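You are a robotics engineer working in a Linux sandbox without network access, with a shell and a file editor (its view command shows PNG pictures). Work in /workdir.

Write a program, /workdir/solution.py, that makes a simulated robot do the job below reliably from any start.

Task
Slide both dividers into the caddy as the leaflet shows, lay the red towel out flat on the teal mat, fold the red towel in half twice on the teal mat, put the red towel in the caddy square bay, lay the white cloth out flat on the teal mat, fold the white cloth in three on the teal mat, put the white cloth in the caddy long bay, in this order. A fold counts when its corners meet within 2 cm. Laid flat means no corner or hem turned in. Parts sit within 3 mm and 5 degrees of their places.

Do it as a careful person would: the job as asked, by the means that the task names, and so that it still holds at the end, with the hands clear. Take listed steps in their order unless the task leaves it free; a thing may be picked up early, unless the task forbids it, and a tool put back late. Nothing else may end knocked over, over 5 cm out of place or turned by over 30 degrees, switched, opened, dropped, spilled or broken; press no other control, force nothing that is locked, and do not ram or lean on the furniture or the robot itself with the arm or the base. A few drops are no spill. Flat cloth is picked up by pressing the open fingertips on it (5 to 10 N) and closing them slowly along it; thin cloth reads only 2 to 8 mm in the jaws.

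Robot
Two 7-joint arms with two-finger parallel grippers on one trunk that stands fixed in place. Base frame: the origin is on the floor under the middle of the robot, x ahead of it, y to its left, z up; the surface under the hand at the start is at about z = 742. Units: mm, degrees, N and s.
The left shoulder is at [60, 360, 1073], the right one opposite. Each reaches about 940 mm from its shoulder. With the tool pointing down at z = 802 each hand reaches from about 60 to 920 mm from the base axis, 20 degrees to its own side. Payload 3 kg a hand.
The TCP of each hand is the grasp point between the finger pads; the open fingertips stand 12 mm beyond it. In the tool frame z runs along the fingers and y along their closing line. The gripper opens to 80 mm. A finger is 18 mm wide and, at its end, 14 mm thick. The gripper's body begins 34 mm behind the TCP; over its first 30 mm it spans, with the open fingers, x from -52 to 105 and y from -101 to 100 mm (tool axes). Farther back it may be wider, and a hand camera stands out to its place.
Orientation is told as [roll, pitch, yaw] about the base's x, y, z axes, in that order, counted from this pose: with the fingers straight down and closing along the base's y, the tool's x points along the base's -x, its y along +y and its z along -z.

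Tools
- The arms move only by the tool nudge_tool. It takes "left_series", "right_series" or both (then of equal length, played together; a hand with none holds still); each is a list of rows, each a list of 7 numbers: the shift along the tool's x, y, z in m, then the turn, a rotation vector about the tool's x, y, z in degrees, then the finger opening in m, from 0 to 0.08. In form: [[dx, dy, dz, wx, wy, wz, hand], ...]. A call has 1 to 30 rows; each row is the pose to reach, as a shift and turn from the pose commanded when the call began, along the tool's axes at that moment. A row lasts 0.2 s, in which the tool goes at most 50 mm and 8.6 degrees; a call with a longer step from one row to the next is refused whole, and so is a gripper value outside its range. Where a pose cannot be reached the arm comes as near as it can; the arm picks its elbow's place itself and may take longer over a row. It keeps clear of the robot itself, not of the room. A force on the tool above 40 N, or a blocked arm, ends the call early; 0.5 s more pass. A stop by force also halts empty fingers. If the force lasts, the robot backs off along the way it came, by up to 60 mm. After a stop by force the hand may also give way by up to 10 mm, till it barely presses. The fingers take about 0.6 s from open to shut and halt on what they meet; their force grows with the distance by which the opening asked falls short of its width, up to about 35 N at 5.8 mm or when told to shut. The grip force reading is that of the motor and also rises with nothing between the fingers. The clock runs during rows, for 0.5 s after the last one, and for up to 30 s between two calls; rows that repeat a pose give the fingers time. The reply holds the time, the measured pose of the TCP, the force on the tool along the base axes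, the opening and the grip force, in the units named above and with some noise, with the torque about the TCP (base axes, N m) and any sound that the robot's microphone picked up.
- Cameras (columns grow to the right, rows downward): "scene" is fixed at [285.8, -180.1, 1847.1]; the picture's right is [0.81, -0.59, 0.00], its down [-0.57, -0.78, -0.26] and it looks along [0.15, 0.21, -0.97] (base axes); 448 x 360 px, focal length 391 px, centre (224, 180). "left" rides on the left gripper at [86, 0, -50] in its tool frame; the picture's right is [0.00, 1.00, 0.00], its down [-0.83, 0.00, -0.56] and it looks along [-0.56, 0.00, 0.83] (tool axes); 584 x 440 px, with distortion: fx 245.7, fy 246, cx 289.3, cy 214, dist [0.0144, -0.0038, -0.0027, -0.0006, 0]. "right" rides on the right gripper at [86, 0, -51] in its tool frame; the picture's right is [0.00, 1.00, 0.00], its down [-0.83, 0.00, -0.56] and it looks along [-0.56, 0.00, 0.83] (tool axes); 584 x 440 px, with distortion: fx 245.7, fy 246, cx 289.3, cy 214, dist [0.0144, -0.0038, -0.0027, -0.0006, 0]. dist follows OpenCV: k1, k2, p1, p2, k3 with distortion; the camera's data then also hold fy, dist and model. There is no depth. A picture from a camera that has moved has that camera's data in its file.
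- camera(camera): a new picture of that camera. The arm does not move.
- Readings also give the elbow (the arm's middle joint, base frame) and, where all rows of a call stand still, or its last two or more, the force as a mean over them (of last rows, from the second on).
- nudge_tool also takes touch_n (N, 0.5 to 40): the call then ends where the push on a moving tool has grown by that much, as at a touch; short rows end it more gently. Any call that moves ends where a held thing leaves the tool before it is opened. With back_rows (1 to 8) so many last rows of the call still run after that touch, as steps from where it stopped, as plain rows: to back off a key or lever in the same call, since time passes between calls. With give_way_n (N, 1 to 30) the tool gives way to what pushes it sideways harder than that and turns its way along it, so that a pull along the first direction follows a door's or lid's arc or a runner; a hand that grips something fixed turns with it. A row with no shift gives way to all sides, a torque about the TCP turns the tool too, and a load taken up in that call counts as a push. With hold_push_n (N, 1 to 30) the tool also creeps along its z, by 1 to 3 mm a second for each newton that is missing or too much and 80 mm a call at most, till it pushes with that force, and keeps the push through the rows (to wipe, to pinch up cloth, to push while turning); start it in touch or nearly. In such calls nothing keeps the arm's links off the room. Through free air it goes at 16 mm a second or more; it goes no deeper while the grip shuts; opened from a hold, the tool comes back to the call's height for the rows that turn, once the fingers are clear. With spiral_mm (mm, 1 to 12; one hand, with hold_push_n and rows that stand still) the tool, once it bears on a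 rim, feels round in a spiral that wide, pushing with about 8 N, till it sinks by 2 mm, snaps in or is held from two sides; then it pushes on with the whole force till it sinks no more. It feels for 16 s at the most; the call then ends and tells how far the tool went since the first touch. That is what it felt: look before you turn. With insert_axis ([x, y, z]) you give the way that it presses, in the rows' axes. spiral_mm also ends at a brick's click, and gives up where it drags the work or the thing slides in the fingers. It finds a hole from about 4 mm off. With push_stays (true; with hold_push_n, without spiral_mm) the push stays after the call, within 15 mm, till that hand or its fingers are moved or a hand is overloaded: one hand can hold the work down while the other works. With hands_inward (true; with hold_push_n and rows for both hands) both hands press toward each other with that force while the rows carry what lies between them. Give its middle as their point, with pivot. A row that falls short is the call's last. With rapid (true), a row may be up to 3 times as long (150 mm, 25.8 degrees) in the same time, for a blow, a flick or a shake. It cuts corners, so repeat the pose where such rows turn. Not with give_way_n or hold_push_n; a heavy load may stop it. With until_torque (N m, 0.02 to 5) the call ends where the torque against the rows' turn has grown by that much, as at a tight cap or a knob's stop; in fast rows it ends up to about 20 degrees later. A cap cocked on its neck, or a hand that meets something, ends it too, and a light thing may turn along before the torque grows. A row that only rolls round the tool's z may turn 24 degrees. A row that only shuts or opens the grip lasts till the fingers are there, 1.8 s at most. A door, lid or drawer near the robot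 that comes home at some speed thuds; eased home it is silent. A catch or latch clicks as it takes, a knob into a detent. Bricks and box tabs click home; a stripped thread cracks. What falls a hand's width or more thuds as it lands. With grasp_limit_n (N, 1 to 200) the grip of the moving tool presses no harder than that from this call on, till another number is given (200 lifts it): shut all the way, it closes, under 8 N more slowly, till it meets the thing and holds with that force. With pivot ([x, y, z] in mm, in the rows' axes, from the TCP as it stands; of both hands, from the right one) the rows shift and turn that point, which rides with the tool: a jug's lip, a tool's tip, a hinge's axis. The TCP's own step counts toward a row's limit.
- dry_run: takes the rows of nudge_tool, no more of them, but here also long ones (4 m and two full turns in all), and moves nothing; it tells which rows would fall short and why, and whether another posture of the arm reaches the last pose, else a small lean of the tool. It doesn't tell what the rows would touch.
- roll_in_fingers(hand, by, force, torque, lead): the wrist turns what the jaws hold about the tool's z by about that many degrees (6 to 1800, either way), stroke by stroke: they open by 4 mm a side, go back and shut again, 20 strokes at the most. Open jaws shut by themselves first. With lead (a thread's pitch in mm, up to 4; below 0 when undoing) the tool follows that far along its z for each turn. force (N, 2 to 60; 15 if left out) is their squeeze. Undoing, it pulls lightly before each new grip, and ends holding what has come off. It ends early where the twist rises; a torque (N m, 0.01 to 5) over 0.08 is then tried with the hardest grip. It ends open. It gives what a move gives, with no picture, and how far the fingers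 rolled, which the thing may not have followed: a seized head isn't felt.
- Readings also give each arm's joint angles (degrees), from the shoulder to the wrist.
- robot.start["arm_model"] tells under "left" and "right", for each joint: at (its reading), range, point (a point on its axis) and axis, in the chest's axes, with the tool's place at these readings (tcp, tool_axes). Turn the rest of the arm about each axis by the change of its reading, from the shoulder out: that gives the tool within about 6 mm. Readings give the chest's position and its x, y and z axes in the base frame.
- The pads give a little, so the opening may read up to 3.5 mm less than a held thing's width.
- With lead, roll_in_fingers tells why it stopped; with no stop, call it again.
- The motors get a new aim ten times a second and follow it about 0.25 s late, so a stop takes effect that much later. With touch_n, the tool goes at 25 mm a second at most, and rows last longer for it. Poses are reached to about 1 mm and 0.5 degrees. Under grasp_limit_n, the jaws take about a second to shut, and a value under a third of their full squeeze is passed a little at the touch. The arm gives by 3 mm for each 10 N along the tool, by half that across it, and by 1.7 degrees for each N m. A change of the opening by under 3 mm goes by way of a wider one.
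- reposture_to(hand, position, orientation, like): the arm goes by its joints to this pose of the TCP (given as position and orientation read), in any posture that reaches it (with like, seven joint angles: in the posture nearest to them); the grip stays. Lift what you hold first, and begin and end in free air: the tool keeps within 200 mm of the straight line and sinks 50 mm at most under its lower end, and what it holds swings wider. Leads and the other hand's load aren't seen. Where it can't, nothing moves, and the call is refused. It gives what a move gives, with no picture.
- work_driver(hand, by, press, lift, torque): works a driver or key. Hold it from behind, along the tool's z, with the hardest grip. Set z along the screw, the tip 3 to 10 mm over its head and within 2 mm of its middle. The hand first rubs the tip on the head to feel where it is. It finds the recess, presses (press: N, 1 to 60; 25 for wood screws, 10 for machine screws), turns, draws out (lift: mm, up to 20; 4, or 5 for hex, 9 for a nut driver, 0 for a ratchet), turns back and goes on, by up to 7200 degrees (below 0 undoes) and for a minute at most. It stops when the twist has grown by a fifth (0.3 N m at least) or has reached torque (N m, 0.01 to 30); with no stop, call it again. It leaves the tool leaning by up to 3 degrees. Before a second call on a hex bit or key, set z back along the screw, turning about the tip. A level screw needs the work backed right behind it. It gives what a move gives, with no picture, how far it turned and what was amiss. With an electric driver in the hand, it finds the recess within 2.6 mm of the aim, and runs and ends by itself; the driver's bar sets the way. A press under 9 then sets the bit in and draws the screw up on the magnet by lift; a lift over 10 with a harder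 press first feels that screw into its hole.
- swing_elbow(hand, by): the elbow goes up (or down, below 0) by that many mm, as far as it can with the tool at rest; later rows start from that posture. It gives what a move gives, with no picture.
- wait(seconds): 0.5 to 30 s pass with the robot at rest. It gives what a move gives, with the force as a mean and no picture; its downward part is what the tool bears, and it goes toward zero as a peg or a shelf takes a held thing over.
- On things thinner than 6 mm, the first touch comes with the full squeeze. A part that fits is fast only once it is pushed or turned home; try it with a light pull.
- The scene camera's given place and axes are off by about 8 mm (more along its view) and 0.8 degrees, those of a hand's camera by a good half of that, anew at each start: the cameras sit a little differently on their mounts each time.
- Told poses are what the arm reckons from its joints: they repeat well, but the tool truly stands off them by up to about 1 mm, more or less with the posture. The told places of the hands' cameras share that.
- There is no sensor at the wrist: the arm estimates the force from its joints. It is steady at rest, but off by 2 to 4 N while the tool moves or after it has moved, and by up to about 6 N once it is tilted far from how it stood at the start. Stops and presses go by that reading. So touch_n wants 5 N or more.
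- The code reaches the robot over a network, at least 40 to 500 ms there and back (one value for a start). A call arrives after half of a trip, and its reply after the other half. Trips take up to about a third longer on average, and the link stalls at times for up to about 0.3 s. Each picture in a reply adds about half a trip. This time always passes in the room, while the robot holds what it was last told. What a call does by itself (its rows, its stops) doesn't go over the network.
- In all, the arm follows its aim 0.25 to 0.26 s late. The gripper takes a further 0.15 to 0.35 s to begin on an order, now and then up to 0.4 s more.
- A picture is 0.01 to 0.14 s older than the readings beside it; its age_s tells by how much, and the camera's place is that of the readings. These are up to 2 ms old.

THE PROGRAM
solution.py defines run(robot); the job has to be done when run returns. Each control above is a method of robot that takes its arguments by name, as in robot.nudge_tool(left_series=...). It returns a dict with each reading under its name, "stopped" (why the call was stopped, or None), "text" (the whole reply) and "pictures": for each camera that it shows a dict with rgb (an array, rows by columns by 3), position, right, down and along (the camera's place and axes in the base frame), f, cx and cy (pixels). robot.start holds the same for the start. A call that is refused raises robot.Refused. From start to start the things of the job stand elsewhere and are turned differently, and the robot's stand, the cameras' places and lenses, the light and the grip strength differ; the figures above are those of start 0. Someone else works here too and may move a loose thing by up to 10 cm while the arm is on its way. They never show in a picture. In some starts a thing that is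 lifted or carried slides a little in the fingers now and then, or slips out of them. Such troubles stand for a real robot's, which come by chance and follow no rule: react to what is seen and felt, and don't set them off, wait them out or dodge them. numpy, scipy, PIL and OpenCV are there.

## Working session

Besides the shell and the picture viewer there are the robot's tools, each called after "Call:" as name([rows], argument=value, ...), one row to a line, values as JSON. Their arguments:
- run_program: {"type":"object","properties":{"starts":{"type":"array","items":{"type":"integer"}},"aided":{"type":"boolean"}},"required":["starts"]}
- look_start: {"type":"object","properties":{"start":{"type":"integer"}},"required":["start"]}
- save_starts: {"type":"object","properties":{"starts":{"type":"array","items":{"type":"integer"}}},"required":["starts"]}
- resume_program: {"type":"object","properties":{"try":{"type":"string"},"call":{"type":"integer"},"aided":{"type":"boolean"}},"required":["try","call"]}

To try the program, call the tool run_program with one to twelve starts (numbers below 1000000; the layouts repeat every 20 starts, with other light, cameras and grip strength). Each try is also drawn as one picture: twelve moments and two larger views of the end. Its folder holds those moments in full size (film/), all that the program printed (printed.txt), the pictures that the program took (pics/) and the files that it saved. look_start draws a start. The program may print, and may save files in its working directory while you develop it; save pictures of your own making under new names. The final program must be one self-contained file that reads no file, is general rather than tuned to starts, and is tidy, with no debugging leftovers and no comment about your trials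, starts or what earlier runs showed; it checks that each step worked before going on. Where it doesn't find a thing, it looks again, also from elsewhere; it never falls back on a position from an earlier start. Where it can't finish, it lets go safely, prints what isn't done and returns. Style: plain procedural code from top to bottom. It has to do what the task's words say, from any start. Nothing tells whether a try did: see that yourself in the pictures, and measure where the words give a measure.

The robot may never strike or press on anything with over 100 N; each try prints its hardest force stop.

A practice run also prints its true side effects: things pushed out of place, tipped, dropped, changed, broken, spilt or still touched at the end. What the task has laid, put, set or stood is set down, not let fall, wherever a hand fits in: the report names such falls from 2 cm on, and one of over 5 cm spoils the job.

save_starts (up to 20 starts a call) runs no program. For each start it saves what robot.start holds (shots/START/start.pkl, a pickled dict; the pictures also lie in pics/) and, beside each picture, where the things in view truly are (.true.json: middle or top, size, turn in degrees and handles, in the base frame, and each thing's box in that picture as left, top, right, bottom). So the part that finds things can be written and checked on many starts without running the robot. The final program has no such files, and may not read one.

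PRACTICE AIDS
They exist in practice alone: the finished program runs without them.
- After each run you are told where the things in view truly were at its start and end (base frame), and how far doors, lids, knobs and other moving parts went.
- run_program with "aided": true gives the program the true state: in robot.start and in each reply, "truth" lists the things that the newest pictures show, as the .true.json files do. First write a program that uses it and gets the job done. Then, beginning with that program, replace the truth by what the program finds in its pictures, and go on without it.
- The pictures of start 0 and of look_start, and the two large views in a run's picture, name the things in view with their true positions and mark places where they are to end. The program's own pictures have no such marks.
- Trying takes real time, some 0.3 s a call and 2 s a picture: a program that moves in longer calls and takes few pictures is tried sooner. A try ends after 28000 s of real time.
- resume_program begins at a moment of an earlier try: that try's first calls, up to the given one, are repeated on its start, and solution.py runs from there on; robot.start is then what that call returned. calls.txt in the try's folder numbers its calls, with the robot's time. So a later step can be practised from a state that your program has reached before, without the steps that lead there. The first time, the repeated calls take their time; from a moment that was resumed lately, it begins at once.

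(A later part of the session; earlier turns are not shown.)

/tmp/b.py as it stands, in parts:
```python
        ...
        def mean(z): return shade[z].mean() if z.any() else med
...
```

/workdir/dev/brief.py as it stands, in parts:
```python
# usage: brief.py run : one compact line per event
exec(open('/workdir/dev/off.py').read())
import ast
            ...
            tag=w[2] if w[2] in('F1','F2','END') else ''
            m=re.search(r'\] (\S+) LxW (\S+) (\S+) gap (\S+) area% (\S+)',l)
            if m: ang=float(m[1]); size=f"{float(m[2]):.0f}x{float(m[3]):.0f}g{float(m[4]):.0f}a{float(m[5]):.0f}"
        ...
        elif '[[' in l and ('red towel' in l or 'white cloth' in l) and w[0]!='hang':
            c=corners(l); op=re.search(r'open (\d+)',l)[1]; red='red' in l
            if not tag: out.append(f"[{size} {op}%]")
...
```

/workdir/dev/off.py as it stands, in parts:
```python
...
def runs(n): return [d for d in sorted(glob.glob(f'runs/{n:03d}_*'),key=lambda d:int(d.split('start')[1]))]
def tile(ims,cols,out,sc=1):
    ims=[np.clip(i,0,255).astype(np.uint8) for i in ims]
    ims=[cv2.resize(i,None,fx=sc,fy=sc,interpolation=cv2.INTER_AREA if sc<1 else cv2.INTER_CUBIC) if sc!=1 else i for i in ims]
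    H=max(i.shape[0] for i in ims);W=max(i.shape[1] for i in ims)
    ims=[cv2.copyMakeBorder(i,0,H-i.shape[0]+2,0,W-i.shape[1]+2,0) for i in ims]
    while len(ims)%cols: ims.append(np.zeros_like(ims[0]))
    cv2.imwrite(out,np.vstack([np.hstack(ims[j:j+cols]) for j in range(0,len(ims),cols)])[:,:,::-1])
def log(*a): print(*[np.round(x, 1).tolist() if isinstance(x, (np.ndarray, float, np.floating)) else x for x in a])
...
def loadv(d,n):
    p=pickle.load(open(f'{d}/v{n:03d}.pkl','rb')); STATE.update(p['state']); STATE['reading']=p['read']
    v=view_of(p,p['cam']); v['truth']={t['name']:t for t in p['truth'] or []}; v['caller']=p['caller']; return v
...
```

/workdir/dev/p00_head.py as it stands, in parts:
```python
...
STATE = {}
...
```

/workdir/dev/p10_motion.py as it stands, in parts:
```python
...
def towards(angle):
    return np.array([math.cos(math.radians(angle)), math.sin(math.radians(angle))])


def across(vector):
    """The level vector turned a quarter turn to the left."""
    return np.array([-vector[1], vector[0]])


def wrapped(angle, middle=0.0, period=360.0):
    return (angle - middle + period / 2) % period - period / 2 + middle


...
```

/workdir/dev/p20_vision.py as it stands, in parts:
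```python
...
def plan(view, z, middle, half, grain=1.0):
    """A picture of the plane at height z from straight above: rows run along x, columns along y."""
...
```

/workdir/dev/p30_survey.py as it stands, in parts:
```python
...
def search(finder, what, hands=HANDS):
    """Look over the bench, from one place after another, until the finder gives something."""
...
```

```bash
cd /workdir/dev; cat p40_dividers.py; cat off.py
```

```text
# ---------------------------------------------------------------- the dividers
# A plate is a dict of its middle, its length and its frame: along it, through it, and up its height.

def standing_plate(kind, xy, angle, top):
    return {"middle": at(xy, top - DIVIDER_HEIGHT / 2), "length": DIVIDER_LENGTH[kind],
            "frame": Rotation.from_euler("z", angle, degrees=True).as_matrix()}


def plate_point(plate, along=0.0, through=0.0, up=0.0):
    return plate["middle"] + plate["frame"] @ [along, through, up]


def shifted(plate, change):
    """The plate shifted along and turned about its own axes."""
    return dict(plate, middle=plate_point(plate, *change[:3]),
                frame=plate["frame"] @ Rotation.from_rotvec(change[3:], degrees=True).as_matrix())


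def seated_plate(kind):
    """Where the leaflet has this divider."""
    caddy = STATE["caddy"]
    top = rim_level() - CADDY_HEIGHT + CADDY_WALL + DIVIDER_HEIGHT
    if kind == "long":
        return standing_plate(kind, in_caddy(caddy, 0, LONG_SLOT), caddy["angle"], top)
    left = (LONG_SLOT + DIVIDER_THICKNESS / 2 + CADDY_SIZE / 2 - CADDY_WALL) / 2
    return standing_plate(kind, in_caddy(caddy, SHORT_SLOT, left), caddy["angle"] - 90, top)


def fit_plate(view, plate, free, reaches=(9, 3, 2), lowest=-math.inf):
    """Fit the plate to its yellow outline above the lowest level, changing only the free ones of its six freedoms.

    Returns the plate and how many points of the outline agree with it.
    """
    half = np.array([plate["length"], DIVIDER_THICKNESS, DIVIDER_HEIGHT]) / 2
    signal = light(view, (0, 0.2, -1))
    near_yellow = ndimage.binary_dilation(colour_mask(view["rgb"], "yellow"), iterations=2).astype(np.float32)
    for reach in reaches:
        eye = (view["place"] - plate["middle"]) @ plate["frame"]
        edges = []
        for (a, b, run), sign_a, sign_b in itertools.product(((0, 1, 2), (1, 2, 0), (2, 0, 1)), (-1, 1), (-1, 1)):
            if (sign_a * eye[a] > half[a]) == (sign_b * eye[b] > half[b]):
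                continue
            ends = np.zeros((2, 3))
            ends[:, a], ends[:, b], ends[:, run] = sign_a * half[a], sign_b * half[b], (-half[run], half[run])
            start, end = (plate_point(plate, *point) for point in ends)
            if min(start[2], end[2]) < lowest:
                ends[:, 2] = np.maximum(ends[:, 2], lowest - plate["middle"][2])
                start, end = (plate_point(plate, *point) for point in ends)
                if run != 2:
                    continue
            if run != 1:
                pixels = edge_pixels(view, signal, start, end, unit(plate["middle"] - (start + end) / 2), reach, 1.0)
                if len(pixels):
                    edges.append((ends, pixels[sample(near_yellow, pixels[None])[0] > 0.5]))

        def moved(values):
            change = np.zeros(6)
            change[list(free)] = values
            return shifted(plate, change)

        def errors(values):
            trial = moved(values)
            return np.concatenate([values / 30] + [misses(view, pixels, plate_point(trial, *ends[0]), plate_point(trial, *ends[1]))
                                                   for ends, pixels in edges])

        best = least_squares(errors, np.zeros(len(free)), loss="cauchy", f_scale=max(0.6, reach / 6)).x
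        agreeing = int(np.sum(np.abs(errors(best)[len(free):]) < 1.0))
        plate = moved(best)
    return plate, agreeing


def spot_divider(view, kind):
    """The rough place of the divider's upper edge, taking it to be standing, and the breadth it shows."""
    top = seated_plate(kind)["middle"][2] + DIVIDER_HEIGHT / 2
    for part in blobs(ndimage.binary_closing(colour_mask(view["rgb"], "yellow") & (view["free"] > 0)), 120):
        points = on_plane(view, np.argwhere(part)[:, ::-1], top * UP)[:, :2]
        middle, angle, length, width = box_round(points)
        if 0.8 < length / DIVIDER_LENGTH[kind] < 1.1 and width < 80:
            sideways = across(towards(angle))
            middle = middle + sideways * np.sign((middle - view["place"][:2]) @ sideways) * max(width / 2 - 2, 0)
            return standing_plate(kind, middle, angle, top), width
    return None


def find_divider(kind):
    """Find the divider; the long one's frame is turned so that its ribs lie as they must in the caddy."""
    plate, _ = search(lambda view: spot_divider(view, kind), kind + " divider")
    hand = nearer_hand(plate["middle"])
    park(other(hand))
    sideways = plate["frame"][:2, 1] * np.sign((np.array([400.0, 200.0 * SIDE[hand]]) - plate["middle"][:2]) @ plate["frame"][:2, 1])
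    for aside, height in ((150, 380), (-150, 400)):
        view = look_down(hand, plate["middle"][:2] + aside * sideways, height)
        plate, width = spot_divider(view, kind) or (plate, None)
        if width is None:
            continue
        if width > 40:
            raise Trouble("the divider lies flat")
        plate, agreeing = fit_plate(view, plate, (0, 1, 5), (6, 3, 2))
        log("found", plate["middle"], heading(plate["frame"][:, 0]), width, agreeing)  #D
        if agreeing < 45:
            continue
        if kind == "long":
            view = look_down(hand, plate["middle"][:2], 300)
            blueness = tints(view["rgb"])[1]
            ways = [shifted(plate, [0, 0, 0, 0, 0, turn]) for turn in (0, 180)]
            ribs = [sample(blueness, pixels_of(view, [[plate_point(way, SHORT_SLOT + along, through, 6)
                                                       for along in (-5, -4, 4, 5) for through in (5, 6, 7)]])).mean()
                    for way in ways]
            log("ribs", np.array(ribs) * 10)  #D
            plate = ways[int(np.argmin(ribs))]
        return plate
    raise Trouble(f"the {kind} divider was not made out")


def in_hand(hand, plate):
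    return dict(plate, middle=(plate["middle"] - position(hand)) @ axes(hand), frame=axes(hand).T @ plate["frame"])


def out_of_hand(hand, held):
    return dict(held, middle=position(hand) + axes(hand) @ held["middle"], frame=axes(hand) @ held["frame"])


def hand_for(held, plate, raised=0.0):
    """The waypoint that puts the held plate in the given one's place, or so much above it."""
    pose = plate["frame"] @ held["frame"].T
    return plate["middle"] + raised * UP - pose @ held["middle"], pose


def check_holding(hand, what):
    if not holding(hand):
        raise Trouble(f"the {what} is not in the fingers")


def take_divider(hand, plate, goal):
    """Grip the standing plate by its upper edge, at a spot that the hand can also bring to the goal, and lift it."""
    options = []
    for along, turn in itertools.product(np.arange(-plate["length"] / 2 + 42, plate["length"] / 2 - 41, 7.0), (0, 180)):
        if plate["length"] > 200 and abs(along - SHORT_SLOT) < 24:
            continue
        yaws = [wrapped(heading(each["frame"][:, 0]) + turn, -70 * SIDE[hand]) for each in (plate, goal)]
        stretch = max(stretch_to(hand, plate_point(each, along)) for each in (plate, goal))
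        options.append((abs(along) + 10 * max(stretch - REACH + 8, 0) + sum(abs(yaw + 40 * SIDE[hand]) for yaw in yaws),
                        along, yaws[0]))
    _, along, yaw = min(options)
    spot = plate_point(plate, along, 0, DIVIDER_HEIGHT / 2 - 11)
    go({hand: (spot + 70 * UP, turned(yaw), 24.0)})
    if move({hand: (spot,)}, step=14.0, rest=1):
        raise Trouble("the fingers met something over the divider")
    set_grip({hand: 0.0}, 2)
    check_holding(hand, "divider")
    held = in_hand(hand, plate)
    held["middle"][1] = 0.0
    held["frame"] = np.round(held["frame"])
    go({hand: (spot + 70 * UP,)}, step=15.0)
    return held


def look_along(hand, held):
    """Measure the caddy with the holding hand's camera, first setting that by the plate, which runs midway between the fingers."""
    view = look(hand)
    half = np.array([[0.0, DIVIDER_THICKNESS / 2, 0.0], [0.0, -DIVIDER_THICKNESS / 2, 0.0]]) @ axes(hand).T
    plate = out_of_hand(hand, held)
    middle = (position(hand) - plate["middle"]) @ plate["frame"][:, 0]
    run = np.sign(axes(hand)[:, 0] @ plate["frame"][:, 0])
    start, end = (plate_point(plate, middle + run * reach, 0, DIVIDER_HEIGHT / 2) for reach in (30, 70))
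    flanks = [edge_pixels(view, light(view, (0, 0.2, -1)), start + side, end + side, -unit(side), 12, 1.0) for side in half]
    if min(len(flank) for flank in flanks) >= 15:
        offset = np.mean([np.median((on_plane(view, flank, start, plate["frame"][:, 2]) - start) @ axes(hand)[:, 1]) for flank in flanks])
        log("through", offset * 10, [len(flank) for flank in flanks])  #D
        if abs(offset) < 3:
            STATE["mount"][hand] = STATE["mount"][hand] + offset * np.array([-1.15, 0, 0, 0, 0.22, 0])
            view = mounted(view, STATE["mount"][hand])
    caddy = fit_caddy(view, STATE["caddy"])
    log("along", caddy and (caddy["middle"].round(2).tolist(), round(caddy["angle"], 2)))  #D
    if caddy is None:
        raise Trouble("the caddy is not where it was")
    STATE["caddy"] = caddy


def look_from_side(hand, held):
    """Measure with the other hand's camera, against the caddy, how far along, how high and how level the plate is held."""
    plate = out_of_hand(hand, held)
    sideways = plate["frame"][:, 1] * -SIDE[hand] * np.sign(plate["frame"][1, 1])
    go({other(hand): (*camera_pose(plate["middle"] + 320 * sideways + 200 * UP, heading(-sideways), -24.0), 80.0)}, rest=1)
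    view = look(other(hand))
    yellow = ndimage.binary_opening(colour_mask(view["rgb"], "yellow"))
    points = (on_plane(view, np.argwhere(yellow)[:, ::-1], plate["middle"], sideways) - plate["middle"]) @ plate["frame"]
    points = points[(np.abs(points[:, 0]) < plate["length"] / 2 + 30) & (np.abs(points[:, 2]) < 48 + 0.2 * np.abs(points[:, 0]))]
    if len(points) < 400:
        raise Trouble("the divider was not seen in the fingers")
    middle, angle, _, _ = box_round(points[:, [0, 2]])
    plate, agreeing = fit_plate(view, shifted(plate, [middle[0], 0, middle[1], 0, -angle, 0]), (0, 1, 2, 4), (7, 3, 2))
    caddy = fit_caddy(view, STATE["caddy"])
    if agreeing < 45 or caddy is None:
        raise Trouble("the divider was not made out over the caddy")
    along = towards(caddy["angle"])
    error = (caddy["middle"] - STATE["caddy"]["middle"]) @ along
    new = in_hand(hand, dict(plate, middle=plate["middle"] - at(error * along, 0)))
    new["middle"][1] = 0.0
    log("side", agreeing, "caddy err", error, "d", new["middle"] - held["middle"], Rotation.from_matrix(new["frame"] @ held["frame"].T).as_rotvec(degrees=True), "now", out_of_hand(hand, new)["middle"])  #D
    return new


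def plate_width(view):
    """How broad the held plate shows to its own hand's camera, which changes at once if it shifts in the fingers."""
    return colour_mask(view["rgb"], "yellow")[60:160, 200:380].sum() / 100


def aim_divider(hand, kind, held):
    """Bring the held divider over the caddy, measure both, and bring it over its slots."""
    clear = CADDY_HEIGHT + 38
    caddy = STATE["caddy"]
    left = LONG_SLOT if kind == "long" else 62.0
    lengthwise = standing_plate(kind, in_caddy(caddy, 0, left), caddy["angle"], rim_level() + 14)
    if abs(wrapped(heading(hand_for(held, lengthwise)[1][:, 0]), 180) - 180) > 100 and kind == "short":
        lengthwise = shifted(lengthwise, [0, 0, 0, 0, 0, 180])
    hover, pose = hand_for(held, lengthwise, clear)
    go({hand: [(at(position(hand), hover[2]),), (hover, pose)]}, step=30.0, rest=1)
    check_holding(hand, "divider")
    look_along(hand, held)
    held = look_from_side(hand, held)
    tshow(kind + " divider")  #D
    if kind == "short":
        park(other(hand))
    hover, pose = hand_for(held, seated_plate(kind), clear)
    go({hand: (hover, pose)}, step=30.0, rest=1)
    check_holding(hand, "divider")
    if kind == "short":
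        look_along(hand, held)
    return held


def slide_in(hand, kind, held):
    """Lower the held divider into its slots, aiming afresh whenever it catches."""
    depth = CADDY_HEIGHT - CADDY_WALL
    for along, through, turn in ((0, 0, 0), (0, 0, 0), (0.7, 0, 0.2), (-0.7, 0, -0.2), (0, 0.8, 0), (0, -0.8, 0),
                                 (0.7, 0.6, -0.2), (-0.7, -0.6, 0.2)):
        try:
            held = aim_divider(hand, kind, held)
        except Trouble as trouble:
            print(f"{kind} divider: {trouble}")
            log("TROUBLE aim", trouble); show()  #D
            check_holding(hand, "divider")
            find_caddy()
            continue
        goal = shifted(seated_plate(kind), [along, through, 0, 0, 0, turn])
        if kind == "short":
            go({hand: [hand_for(held, shifted(goal, [-2.5, 0, 0, 0, 0, 0]), raised) for raised in (depth + 24, depth + 8)]},
               step=15.0)
        else:
            go({hand: hand_for(held, goal, depth + 14)}, step=15.0)
        settle(hand, *hand_for(held, goal, depth + 4))
        show("settled", [hand]); log("want", hand_for(held, goal, depth + 4)[0])  #D
        before = plate_width(look(hand))
        tshow(kind + " divider")  #D
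        why = move({hand: hand_for(held, goal, depth - 12)}, step=3.0, touch_n=9)
        after = plate_width(look(hand))
        show("entered", [hand]); log("width", before, after); tshow(kind + " divider")  #D
        if why or abs(after - before) > 0.07 * before:
            continue
        move({hand: hand_for(held, goal, -4.0)}, step=5.0, touch_n=9)
        show("bottom", [hand]); tshow(kind + " divider")  #D
        if out_of_hand(hand, held)["middle"][2] - goal["middle"][2] < 6:
            return
    raise Trouble(f"the {kind} divider does not go into its slots")


def is_seated(hand, kind):
    """Whether the divider's upper edge runs where it should, seen slantwise."""
    goal = seated_plate(kind)
    sideways = goal["frame"][:2, 1] * np.sign((SHOULDER[hand] - goal["middle"][:2]) @ goal["frame"][:2, 1])
    spot = at(goal["middle"][:2] + 190 * sideways, goal["middle"][2] + 260)
    go({hand: [(at(position(hand), max(position(hand)[2], spot[2] - 150)),), (*camera_pose(spot, heading(-sideways), 5.0), 80.0)]}, rest=1)
    view = look(hand)
    plate, agreeing = fit_plate(view, goal, (0, 2, 4), (6, 3, 2), rim_level() + 2)
    rises = [plate_point(plate, end)[2] - goal["middle"][2] for end in (-goal["length"] / 2, goal["length"] / 2)]
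    log("seated?", agreeing, np.array(rises), (plate["middle"] - goal["middle"]) @ goal["frame"])  #D
    return agreeing >= 25 and max(np.abs(rises)) < 2.5


def fit_divider(kind):
    for _ in range(4):
        try:
            plate = find_divider(kind)
            hand = nearer_hand(plate["middle"])
            held = take_divider(hand, plate, seated_plate(kind))
            slide_in(hand, kind, held)
            set_grip({hand: 20.0})
            go({hand: (position(hand) + 60 * UP,)})
            park(other(hand))
            if is_seated(hand, kind):
                return
        except Trouble as trouble:
            print(f"{kind} divider: {trouble}")
            log("TROUBLE", trouble); show(); shot("scene", f"trouble{int(STATE['reading']['time'])}"); tshow(kind + " divider"); tshow("caddy")  #D
            let_go()
    raise Trouble(f"the {kind} divider is not in its place")
# offline helpers
import glob,pickle,sys,os
os.chdir('/workdir')
for f in sorted(glob.glob('dev/p[0-9][0-9]_*.py')): exec(open(f).read())
STATE.update(balance={h:np.ones(3,np.float32) for h in HANDS}, mount={h:np.zeros(6) for h in HANDS})
np.set_printoptions(precision=2,suppress=True,linewidth=200)
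def load(f):
    p=pickle.load(open(f,'rb')); STATE['reading']=p['read']; return view_of(p,p['cam'])
def runs(n): return [d for d in sorted(glob.glob(f'runs/{n:03d}_*'),key=lambda d:int(d.split('start')[1]))]
def tile(ims,cols,out,sc=1):
    ims=[np.clip(i,0,255).astype(np.uint8) for i in ims]
    ims=[cv2.resize(i,None,fx=sc,fy=sc,interpolation=cv2.INTER_AREA if sc<1 else cv2.INTER_CUBIC) if sc!=1 else i for i in ims]
    H=max(i.shape[0] for i in ims);W=max(i.shape[1] for i in ims)
    ims=[cv2.copyMakeBorder(i,0,H-i.shape[0]+2,0,W-i.shape[1]+2,0) for i in ims]
    while len(ims)%cols: ims.append(np.zeros_like(ims[0]))
    cv2.imwrite(out,np.vstack([np.hstack(ims[j:j+cols]) for j in range(0,len(ims),cols)])[:,:,::-1])
def log(*a): print(*[np.round(x, 1).tolist() if isinstance(x, (np.ndarray, float, np.floating)) else x for x in a])
def show(*a): pass
def tshow(*a): pass
def loadv(d,n):
    p=pickle.load(open(f'{d}/v{n:03d}.pkl','rb')); STATE.update(p['state']); STATE['reading']=p['read']
    v=view_of(p,p['cam']); v['truth']={t['name']:t for t in p['truth'] or []}; v['caller']=p['caller']; return v
def calls(d): return [(int(l.split()[2]),l.split()[3:]) for l in open(d+'/log.txt') if l.split()[1:2]==['look']]
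```

View /workdir/v/b.png

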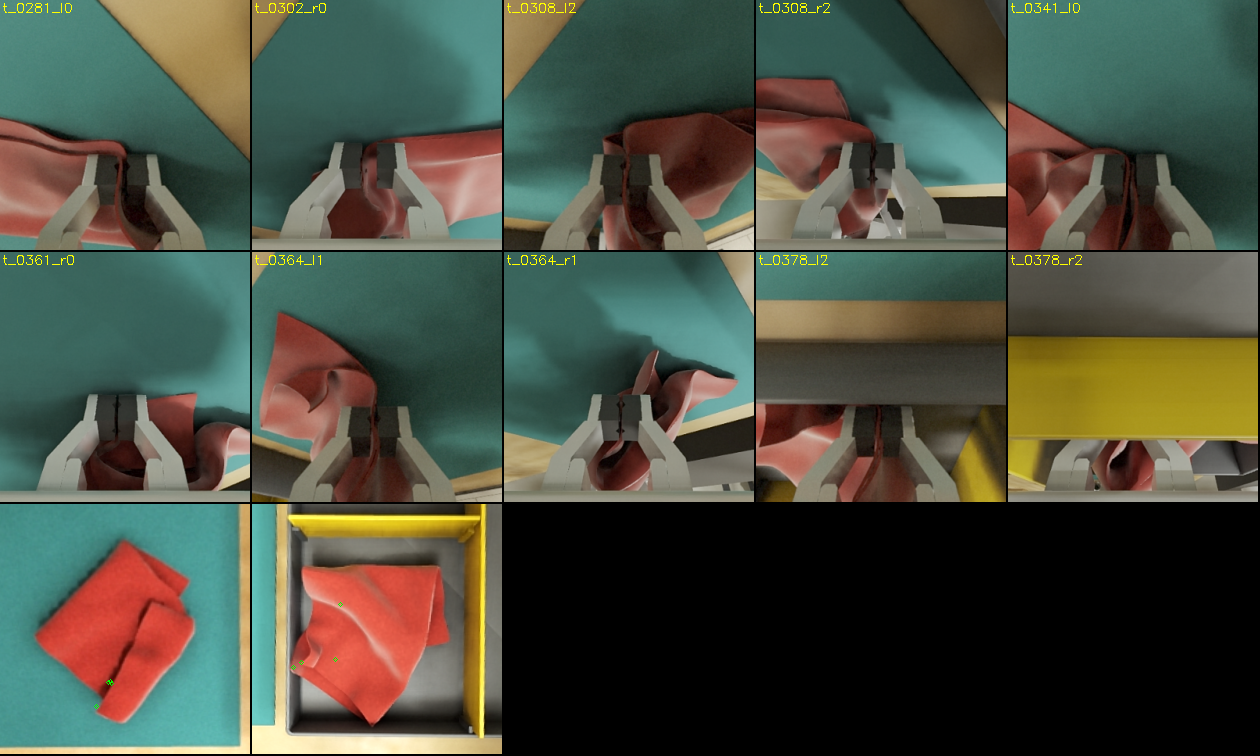

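```bash
cd /workdir; ls start0/pics; cat shots/0/pics/000_scene.true.json | head -c 5000
```

```text
000_left.json
000_left.png
000_right.json
000_right.png
000_scene.json
000_scene.png
{"time_s": 0.0, "things": [{"name": "long divider", "centre": [510.0, 476.0, 769.0], "size": [11.0, 294.0, 50.0], "yaw": -90.0, "tilt": 0, "foot_top_z": [744.0, 794.0], "box": [116, 38, 198, 97]}, {"name": "short divider", "centre": [510.0, 417.0, 769.0], "size": [4.0, 168.0, 50.0], "yaw": -90.0, "tilt": 0, "foot_top_z": [744.0, 794.0], "box": [144, 62, 192, 99]}, {"name": "red towel", "centre": [449.0, 309.0, 756.0], "corners": [[533.0, 359.0, 741.0], [382.0, 377.0, 753.0], [386.0, 242.0, 742.0], [508.0, 230.0, 749.0]], "top_z": 790.0, "own_corners": [[382.0, 377.0, 753.0], [386.0, 242.0, 742.0], [508.0, 230.0, 749.0], [533.0, 359.0, 741.0]], "lies_open": 0.31, "box": [142, 92, 203, 149]}, {"name": "teal mat", "top": [525.0, 40.0, 742.0], "size": [320.0, 340.0], "yaw": -90.0}, {"name": "caddy square bay", "top": [457.0, -232.0, 744.0], "size": [170.0, 191.0], "yaw": -90.0}, {"name": "white cloth", "centre": [624.0, 300.0, 755.0], "corners": [[681.0, 391.0, 741.0], [575.0, 381.0, 741.0], [546.0, 240.0, 746.0], [705.0, 211.0, 741.0]], "top_z": 792.0, "own_corners": [[575.0, 381.0, 741.0], [577.0, 242.0, 741.0], [705.0, 211.0, 741.0], [681.0, 391.0, 741.0]], "lies_open": 0.36, "box": [194, 63, 259, 120]}, {"name": "caddy long bay", "top": [510.0, -382.0, 744.0], "size": [122.0, 296.0], "yaw": -90.0}, {"name": "caddy", "centre": [510.0, -295.0, 760.0], "size": [304.0, 304.0, 40.0], "yaw": -90.0, "tilt": 0, "foot_top_z": [740.0, 780.0], "box": [238, 195, 399, 358]}, {"name": "leaflet", "centre": [883.0, -29.0, 873.0], "size": [420.0, 193.0, 265.0], "yaw": -98.0, "tilt": 0, "foot_top_z": [740.0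, 1005.0], "box": [292, 7, 448, 200]}]}
```

```bash
cd /workdir; d=$(ls -d runs/029*); cat $d/log.txt | cut -c1-260; ls $d $d/film | head -60; cat $d/calls.txt | tail -70 | cut -c1-150
```

```text
[267|2] look 1 left run <module>
[267|2] CLOTH 1 F1 [517.0, 49.7] 45.5 LxW 271.8 134.9 gap 13.2 area% 49.1
[267|2]  red towel [[571, 185, 756], [390, 2, 747], [384, -2, 743], [564, 177, 746]] open 54.0 top 756.0
[267|2] GRIPS [578.4, 176.2] [646.1, 105.0] 98.3
[269|4] swung left [31, 13, -9, 128, 7, 40, -28] 
[282|36] pinched l: [555.8, 152.3, 756.6] [-7.3, -0.4, -44.6] F[-4.8, -6.1, 9.2] w4.8 g2.6 
[284|45] raised 3.3 edge
[289|63] swung right [31, 46, 3, 73, -3, 63, -99] 
[303|119] pinched r: [625.2, 82.4, 756.4] [7.2, -0.1, 135.2] F[-2.8, -4.8, 9.2] w8.2 g24.1 
[305|129] raised 2.8 edge
[309|149] fold2 l: [413.7, 9.1, 774.0] [10.3, -4.1, -44.9] F[-0.3, -0.3, 1.0] w3.3 g24.1 r: [482.9, -66.2, 774.1] [-10.0, -14.9, 138.0] F[2.2, -0.3, 0.2] w2.8 g10.9 
[309|153] hang red towel [[404, 21, 806], [421, 9, 743], [422, 13, 743], [431, 16, 758]] open 24.0 top 806.0
[320|171] swung right [-8, -28, -9, 155, -5, 52, -43] 
[324|176] swung left [19, 20, 16, 94, 5, 83, 34] 
[325|178] look 2 left look_down see_cloth
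[325|178] CLOTH 2 F2 [474.3, -4.6] -43.2 LxW 159.1 125.5 gap 32.8 area% 24.3
[325|178]  red towel [[398, 25, 776], [421, 10, 743], [422, 13, 743], [423, 11, 749]] open 27.0 top 776.0
[325|178] GRIPS [475.1, 80.5] [558.0, 2.7] 113.7
[328|180] swung left [53, 7, -17, 137, 10, 36, -15] 
[342|215] pinched l: [446.7, 50.7, 757.6] [-7.1, 0.0, -43.3] F[-2.7, -2.4, 7.3] w6.2 g3.0 
[344|223] raised 3.7 edge
[348|240] swung right [18, 25, 14, 110, -9, 50, -98] 
[362|295] pinched r: [529.0, -27.3, 755.9] [7.0, 0.1, 136.7] F[0.3, -0.3, 3.7] w1.6 g23.8 
[364|305] raised 1.6 edge
[365|315] hang red towel [[371, 31, 743], [447, 26, 768], [446, 32, 763], [413, 11, 775]] open 22.0 top 824.0
[371|335] over bay l: [350.5, -172.9, 907.2] [-24.0, -0.1, -89.9] F[1.9, 0.4, -1.6] w3.3 g24.7 r: [349.8, -294.0, 906.3] [24.5, -11.9, 84.6] F[0.4, -1.0, -0.1] w1.6 g24.2 
[378|364] stow l: [483.4, -172.6, 778.0] [0.1, -0.1, -89.8] F[-0.3, -0.4, 1.1] w3.3 g24.4 r: [483.5, -293.6, 778.2] [-0.1, -12.9, 89.9] F[0.0, 2.4, 1.3] w1.6 g23.5 
[392|389] swung left [-8, -28, -9, 155, -5, 52, -43] 
[396|393] swung right [17, 6, -3, 124, 5, 68, 10] 
[398|395] look 3 right look_down run
[398|395] CLOTH 3 END [457.5, -232.0]
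[398|395]  red towel [[420, -148, 781], [483, -195, 746], [428, -190, 745], [425, -156, 777]] open 30.0 top 789.0
runs/029_start9:
calls.txt
film
film.png
log.txt
pics
printed.txt
solution.py
t_0281_l0.pkl
t_0302_r0.pkl
t_0308_l2.pkl
t_0308_r2.pkl
t_0341_l0.pkl
t_0361_r0.pkl
t_0364_l1.pkl
t_0364_r1.pkl
t_0378_l2.pkl
t_0378_r2.pkl
v001.pkl
v002.pkl
v003.pkl

runs/029_start9/film:
00_265s.png
01_281s.png
02_281s.png
03_302s.png
04_320s.png
05_320s.png
06_340s.png
07_340s.png
08_359s.png
09_378s.png
10_378s.png
11_398s.png
114 256.6 s nudge_tool
115 257.8 s nudge_tool
116 259.9 s reposture_to
117 261.2 s nudge_tool
118 264.9 s reposture_to
119 266.6 s nudge_tool
120 266.8 s camera
121 269.4 s reposture_to
122 270.7 s nudge_tool
123 272.4 s nudge_tool
124 274.5 s nudge_tool
125 281.0 s nudge_tool
126 281.9 s nudge_tool
127 282.1 s camera
128 284.1 s nudge_tool
129 285.6 s nudge_tool
130 288.7 s reposture_to
131 290.5 s nudge_tool
132 293.2 s nudge_tool
133 295.3 s nudge_tool
134 301.8 s nudge_tool
135 302.6 s nudge_tool
136 302.8 s camera
137 304.8 s nudge_tool
138 308.9 s nudge_tool
139 309.1 s camera
140 309.4 s camera
141 312.2 s nudge_tool
142 313.1 s nudge_tool
143 315.0 s nudge_tool
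144 316.3 s nudge_tool
145 319.7 s reposture_to
146 321.0 s nudge_tool
147 323.9 s reposture_to
148 325.2 s nudge_tool
149 325.4 s camera
150 327.8 s reposture_to
151 329.1 s nudge_tool
152 330.8 s nudge_tool
153 332.9 s nudge_tool
154 339.6 s nudge_tool
155 340.7 s nudge_tool
156 341.6 s nudge_tool
157 341.8 s camera
158 343.8 s nudge_tool
159 345.3 s nudge_tool
160 347.7 s reposture_to
161 349.0 s nudge_tool
162 350.7 s nudge_tool
163 352.8 s nudge_tool
164 359.5 s nudge_tool
165 360.6 s nudge_tool
166 361.5 s nudge_tool
167 361.6 s camera
168 363.6 s nudge_tool
169 364.9 s nudge_tool
170 365.1 s camera
171 365.4 s camera
172 370.9 s nudge_tool
173 378.3 s nudge_tool
174 378.5 s camera
175 378.8 s camera
176 385.6 s nudge_tool
177 387.7 s nudge_tool
178 388.8 s nudge_tool
179 391.6 s reposture_to
180 392.7 s nudge_tool
181 396.3 s reposture_to
182 397.6 s nudge_tool
183 397.8 s camera
```

```bash
cd /workdir; for s in 8 9; do echo == $s; cut -c1-230 runs/007_start$s/log.txt | head -70; done; grep -h "put short\|calibrated" runs/027_start9/log.txt | cut -c1-100; tail -1 runs/027_start9/log.txt | cut -c1-80
```

```text
== 8
[2|4] look 1 left look_down search
[8|15] look 2 right calibrate survey
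[14|22] look 3 right calibrate survey
[18|28] look 4 right calibrate survey
[21|32] look 5 right calibrate survey
[30|43] look 6 left calibrate survey
[36|51] look 7 left calibrate survey
[40|56] look 8 left calibrate survey
[43|61] look 9 left calibrate survey
[50|70] look 10 right look_down search
[53|74] look 11 right look_down find_caddy
[53|74] {'middle': array([524.09125712,  40.11085276]), 'angle': np.float64(0.08462176810113689), 'length': np.float64(340.27924553096557), 'width': np.float64(320.0380401282765), 'z': np.float64(740.8285929643131)} {'middle': arr
[56|79] look 12 left look_down search
[61|85] look 13 left look_down find_divider
[61|85] found [509.6, 472.5, 767.8] -0.0 23.4 96
[63|92] look 14 left look_down find_divider
[63|92] ribs [-6.199999809265137, -0.6000000238418579]
[78|116] look 15 left look_along aim_divider
[78|116] through 11.9 [28, 28]
[78|116] along ([509.46, -294.56], np.float64(0.23))
[82|125] look 16 right look_from_side aim_divider
[82|125] side 65 caddy err 2.7 d [4.5, 0.0, 2.3] [-0.0, -0.3, -0.0] now [507.1, -316.8, 844.8]
[82|125]  long divider [512.0, -313.0, 848.0] -90.0 0
[92|139] settled l: [458.4, -318.6, 824.2] [-0.3, 0.4, 0.6] F[-0.2, 1.0, -0.1] w3.6 g36.0 
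[92|139] want [457.9, -318.8, 824.2]
[92|140] look 17 left slide_in fit_divider
[92|140]  long divider [515.0, -314.0, 811.0] -89.0 0
[94|147] look 18 left slide_in fit_divider
[94|147] entered l: [457.9, -319.0, 808.8] [-0.2, -0.8, 0.1] F[-1.5, 0.1, 1.6] w3.6 g36.7 
[94|147] width 21.1 18.2
[94|147]  long divider [516.0, -315.0, 799.0] -90.0 2
[96|153] look 19 left look_along aim_divider
[96|153] through 1.3 [31, 31]
[96|153] along ([509.61, -294.47], np.float64(0.27))
[98|157] look 20 right look_from_side aim_divider
[98|157] side 66 caddy err 2.4 d [-0.8, 0.0, -0.8] [0.0, -1.7, -0.0] now [510.7, -318.5, 845.3]
[98|157]  long divider [516.0, -315.0, 850.0] -90.0 1
[108|170] settled l: [458.5, -318.7, 825.4] [0.1, 2.1, 0.3] F[0.0, -0.9, -0.6] w3.6 g36.3 
[108|170] want [457.8, -318.7, 825.0]
[108|172] look 21 left slide_in fit_divider
[108|172]  long divider [515.0, -315.0, 813.0] -90.0 0
[110|178] look 22 left slide_in fit_divider
[110|178] entered l: [457.2, -319.4, 810.2] [0.1, 1.1, 0.2] F[-0.9, 0.6, 2.7] w3.6 g36.1 
[110|178] width 17.9 15.2
[110|178]  long divider [515.0, -316.0, 800.0] -90.0 2
[112|183] look 23 left look_along aim_divider
[112|183] through -2.9 [34, 34]
[112|183] along ([509.64, -294.37], np.float64(0.21))
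[114|188] look 24 right look_from_side aim_divider
[114|188] side 58 caddy err 2.7 d [-0.3, 0.0, -2.0] [0.0, -1.7, -0.0] now [510.4, -317.7, 845.2]
[114|188]  long divider [516.0, -314.0, 849.0] -90.0 0
[120|197] settled l: [458.7, -318.9, 824.7] [0.1, 3.8, 0.3] F[-1.1, -0.8, 0.1] w3.6 g35.8 
[120|197] want [458.6, -318.7, 824.6]
[120|200] look 25 left slide_in fit_divider
[120|200]  long divider [516.0, -315.0, 812.0] -90.0 0
[123|206] look 26 left slide_in fit_divider
[123|206] entered l: [458.9, -319.3, 810.5] [0.1, 2.9, 0.3] F[-2.8, -1.2, 3.3] w3.6 g35.7 
[123|206] width 15.5 12.7
[123|206]  long divider [517.0, -315.0, 800.0] -90.0 2
[125|211] look 27 left look_along aim_divider
[125|211] through -2.9 [34, 35]
[125|211] along ([509.34, -294.52], np.float64(0.17))
[127|216] look 28 right look_from_side aim_divider
[127|216] side 66 caddy err 2.5 d [0.2, 0.0, -0.2] [0.1, -1.6, -0.0] now [509.6, -317.3, 843.8]
[127|216]  long divider [516.0, -314.0, 849.0] -90.0 1
[136|230] settled l: [457.9, -318.9, 825.5] [0.1, 5.4, -0.1] F[0.8, 0.3, -0.2] w3.6 g36.5 
[136|230] want [457.6, -318.5, 825.8]
[136|231] look 29 left slide_in fit_divider
[136|231]  long divider [515.0, -315.0, 813.0] -90.0 0
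[139|238] look 30 left slide_in fit_divider
== 9
[2|4] look 1 left look_down search
[8|13] look 2 right calibrate survey
[14|20] look 3 right calibrate survey
[17|26] look 4 right calibrate survey
[20|31] look 5 right calibrate survey
[28|40] look 6 left calibrate survey
[34|49] look 7 left calibrate survey
[37|55] look 8 left calibrate survey
[40|61] look 9 left calibrate survey
[47|71] look 10 right look_down search
[49|74] look 11 right look_down find_caddy
[49|75] {'middle': array([525.1548177 ,  39.38814853]), 'angle': np.float64(0.2576911607060215), 'length': np.float64(341.48308890943963), 'width': np.float64(321.2245853491571), 'z': np.float64(740.9516397806036)} {'middle': arra
[52|80] look 12 left look_down search
[56|85] look 13 left look_down find_divider
[56|86] found [509.0, 472.8, 768.0] 0.2 23.0 117
[58|90] look 14 left look_down find_divider
[58|90] ribs [-5.400000095367432, -1.100000023841858]
[74|115] look 15 left look_along aim_divider
[74|115] through -6.4 [27, 27]
[74|115] along ([510.35, -295.77], np.float64(0.22))
[78|124] look 16 right look_from_side aim_divider
[78|125] side 98 caddy err 0.8 d [-0.8, 0.0, -1.3] [-0.1, -0.0, 0.0] now [515.1, -317.1, 849.2]
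[78|125]  long divider [515.0, -314.0, 849.0] -90.0 0
[86|138] settled l: [451.2, -320.2, 821.5] [0.1, 0.2, 0.0] F[1.0, 0.2, -1.4] w3.9 g24.3 
[86|138] want [452.7, -320.0, 821.5]
[86|140] look 17 left slide_in fit_divider
[86|140]  long divider [509.0, -317.0, 807.0] -90.0 0
[89|145] look 18 left slide_in fit_divider
[89|145] entered l: [452.6, -319.8, 805.6] [-0.1, -0.1, 0.3] F[-1.8, -0.1, -0.7] w3.7 g24.1 
[89|145] width 22.4 22.0
[89|145]  long divider [511.0, -316.0, 792.0] -90.0 0
[91|150] bottom l: [453.3, -319.8, 783.0] [-0.2, -0.2, 0.4] F[1.4, -1.1, 0.6] w3.7 g24.2 stopped in row 7 (left hand): the force on the tool changed by as much as was asked; the commanded pose now lies on the row's line, as far al
[91|150]  long divider [511.0, -316.0, 769.0] -90.0 0
[101|162] look 19 left is_seated fit_divider
[101|162] seated? 43 [-2.8, 2.2] [2.2, 0.0, -0.3]
[105|168] look 20 left look_down search
[108|172] look 21 right look_down search
[113|179] look 22 left look_down search
[120|188] look 23 right look_down find_divider
[120|188] found [504.3, -318.6, 768.0] -0.2 21.1 11
[123|192] look 24 right look_down find_divider
[123|192] found [515.3, -318.3, 768.0] 1.7 15.0 16
[123|192] TROUBLE the long divider was not made out
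[123|192]  l: [380.2, 500.1, 1029.4] [-0.2, -0.1, -0.1] F[1.2, -1.4, -0.4] w79.9 g0.0 r: [564.5, -469.4, 1059.1] [0.1, 23.9, -0.1] F[0.9, 0.1, -1.9] w80.0 g0.1 
[123|193]  long divider [511.0, -316.0, 769.0] -90.0 0
[123|193]  caddy [510.0, -295.0, 760.0] -90.0 0
[128|200] look 25 left look_down search
[131|205] look 26 right look_down search
[136|211] look 27 left look_down search
[142|220] look 28 right look_down find_divider
[142|220] found [504.0, -318.5, 768.0] -0.1 20.4 10
[145|224] look 29 right look_down find_divider
[145|224] found [515.2, -319.8, 768.0] 1.0 14.9 11
[145|224] TROUBLE the long divider was not made out
[145|224]  l: [380.8, 500.5, 1030.5] [0.0, -0.4, -0.2] F[0.9, -0.9, -0.4] w79.9 g0.0 r: [563.1, -469.2, 1061.3] [-0.1, 23.8, 0.0] F[1.7, -1.5, -1.6] w80.0 g0.0 
[145|225]  long divider [511.0, -316.0, 769.0] -90.0 0
[145|225]  caddy [510.0, -295.0, 760.0] -90.0 0
[150|231] look 30 left look_down search
[154|237] look 31 right look_down search
[158|244] look 32 left look_down search
[165|253] look 33 right look_down find_divider
[165|253] found [512.6, -318.5, 768.0] -0.2 20.0 8
[168|257] look 34 right look_down find_divider
[168|257] found [515.1, -320.0, 768.0] 0.8 15.0 16
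[168|257] TROUBLE the long divider was not made out
[168|257]  l: [381.2, 499.7, 1030.0] [0.0, -0.1, 0.1] F[1.1, -0.6, 0.4] w79.9 g0.1 r: [571.0, -469.0, 1059.9] [0.0, 23.9, -0.2] F[2.6, -2.2, -1.1] w80.0 g0.0 
[168|258]  long divider [511.0, -316.0, 769.0] -90.0 0
[168|258]  caddy [510.0, -295.0, 760.0] -90.0 0
[46|58] put short l: [555.4, -232.6, 783.2] [0.4, 0.0, -90.0] F[-0.1, 2.6, 3.1] w3.7 g24.6 
[74|90] calibrated left [1.4, -1.7, -2.0, -0.2, -0.0, -0.3, 525.3, 39.6, 0.2, 341.4, 321.3, 742.3]
[608|1334]  white cloth [[382, -395, 745], [634, -382, 745], [637, -329, 748], [
```

```bash
cd /workdir; cat > /tmp/f1.py <<'P'
exec(open('/workdir/dev/off.py').read())
import ast
def corners(l): return np.array(ast.literal_eval(l[l.index('[[',):l.index(']]')+2]),float)
for n in sys.argv[1:]:
  for d in runs(int(n)):
    L=open(d+'/log.txt').read().split('\n')
    for i,l in enumerate(L):
        if ' F1 ' in l and 'red towel' in L[i+1]:
            c=corners(L[i+1]); ang=float(re.search(r'\] (\S+) LxW',l[20:])[1]); a=towards(wrapped(ang,45,180)); F=np.column_stack([a,across(a)])
            prev=[m for m in L[:i] if 'red towel [[' in m][-1]; p=corners(prev)
            out=[]
            for side in (1,-1):
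                idx=[k for k in range(4) if np.sign(p[k,1]-p[:,1].mean())==side]
                if len(idx)!=2: continue
                far,near=sorted(idx,key=lambda k:-p[k,0])
                out.append((np.r_[(c[far]-c[near])[:2]@F,c[far,2]-742,c[near,2]-742]).astype(int).tolist())
            print(d[-8:],re.search(r'open (\d+)',prev)[1],'pre z',(p[:,2]-742).astype(int).tolist(),'far-near (along,left,zfar,znear) L,R:',out,l[l.index('LxW'):])
P
python3 /tmp/f1.py 26 27; S=200 C=6 LAST=40 PACK=1 python3 - <<'P'
exec(open('/workdir/dev/off.py').read())
ims=[]
for d in runs(27):
    L=[l.split() for l in open(d+'/log.txt')]
    prev=None
    for i,l in enumerate(L):
        if l[1:2]==['CLOTH']:
            if l[3]=='F1' and L[i+1][1]=='red':
              for m in (prev,l):
                v=loadv(d,int(m[2])); txt=' '.join(m); mid=np.array(eval(txt[txt.index('[',2):txt.index(']',txt.index('[',2))+1]))
                c=plan(v,STATE['mat']['z']+2,mid,160,1.0); im=cv2.resize(np.clip(c['rgb']*1.15,0,255).astype(np.uint8),(220,220),interpolation=cv2.INTER_AREA)
                for t in v['truth'].values():
                    if t['name']=='red towel':
                        for p in t['own_corners']: cv2.circle(im,tuple(int(x) for x in ((np.array(p[:2])-c['origin'])*220/321)[::-1]),2,(0,255,0))
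                im=im[::-1,::-1].copy(); cv2.putText(im,d[14:],(2,11),0,0.4,(255,255,0),1); ims.append(im)
            prev=l
tile(ims,6,'v/a.png')
P
```

```text
6_start0 97 pre z [13, 12, 2, 1] far-near (along,left,zfar,znear) L,R: [[-14, -6, 2, 9], [-4, 2, 7, 10]] LxW 270.6 129.4 gap 17.5 area% 46.6
6_start4 100 pre z [7, 4, 1, 1] far-near (along,left,zfar,znear) L,R: [[-12, -4, 6, 9], [2, -10, 17, 12]] LxW 267.7 132.2 gap 12.6 area% 48.1
6_start6 100 pre z [8, 2, 5, 1] far-near (along,left,zfar,znear) L,R: [[-9, -3, 3, 10], [-8, -8, 1, 2]] LxW 270.8 131.5 gap 15.7 area% 49.1
_start12 98 pre z [1, 2, 13, 17] far-near (along,left,zfar,znear) L,R: [[-18, -8, 1, 1], [-7, 1, 1, 7]] LxW 267.9 129.1 gap 16.2 area% 47.0
7_start0 100 pre z [11, 1, 9, 1] far-near (along,left,zfar,znear) L,R: [[-5, -4, 2, 14], [0, 0, 1, 4]] LxW 266.4 133.6 gap 11.6 area% 47.8
7_start2 99 pre z [1, 3, 13, 1] far-near (along,left,zfar,znear) L,R: [[4, 6, 4, 5], [0, -2, 7, 25]] LxW 267.8 137.2 gap 18.5 area% 49.1
7_start3 99 pre z [19, 15, 6, 1] far-near (along,left,zfar,znear) L,R: [[-7, 6, 10, 22], [-3, 8, 3, 17]] LxW 267.0 135.5 gap 15.8 area% 48.8
7_start4 100 pre z [10, 1, 9, 1] far-near (along,left,zfar,znear) L,R: [[-11, 1, 6, 14], [-4, -2, 1, 7]] LxW 270.7 133.9 gap 12.5 area% 49.0
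7_start5 99 pre z [18, 14, 6, 1] far-near (along,left,zfar,znear) L,R: [[-7, 11, 2, 20], [-1, 5, 2, 16]] LxW 266.4 132.9 gap 14.3 area% 48.3
7_start6 98 pre z [17, 15, 1, 1] far-near (along,left,zfar,znear) L,R: [[0, -26, 3, 15], [0, 3, 3, 19]] LxW 269.3 124.5 gap 17.9 area% 44.8
7_start9 100 pre z [12, 1, 9, 1] far-near (along,left,zfar,znear) L,R: [[-10, 0, 4, 14], [-7, 1, 1, 5]] LxW 271.8 134.9 gap 13.2 area% 49.2
_start10 98 pre z [1, 1, 7, 1] far-near (along,left,zfar,znear) L,R: [[9, 3, 8, 6], [0, -6, 5, 7]] LxW 266.0 135.4 gap 10.5 area% 48.5
_start11 100 pre z [1, 1, 1, 11] far-near (along,left,zfar,znear) L,R: [[4, 9, 3, 13], [-2, -7, 2, 2]] LxW 265.0 135.8 gap 13.0 area% 48.5
_start12 100 pre z [13, 2, 3, 1] far-near (along,left,zfar,znear) L,R: [[-2, 0, 11, 14], [-1, -4, 4, 10]] LxW 266.4 131.6 gap 10.2 area% 48.0
_start14 100 pre z [1, 1, 13, 15] far-near (along,left,zfar,znear) L,R: [[10, 19, 1, 17], [-7, 2, 2, 15]] LxW 263.7 136.1 gap 15.2 area% 48.0
_start16 100 pre z [1, 5, 13, 4] far-near (along,left,zfar,znear) L,R: [[1, 8, 8, 7], [2, 0, 11, 32]] LxW 266.4 134.9 gap 22.6 area% 47.5
```

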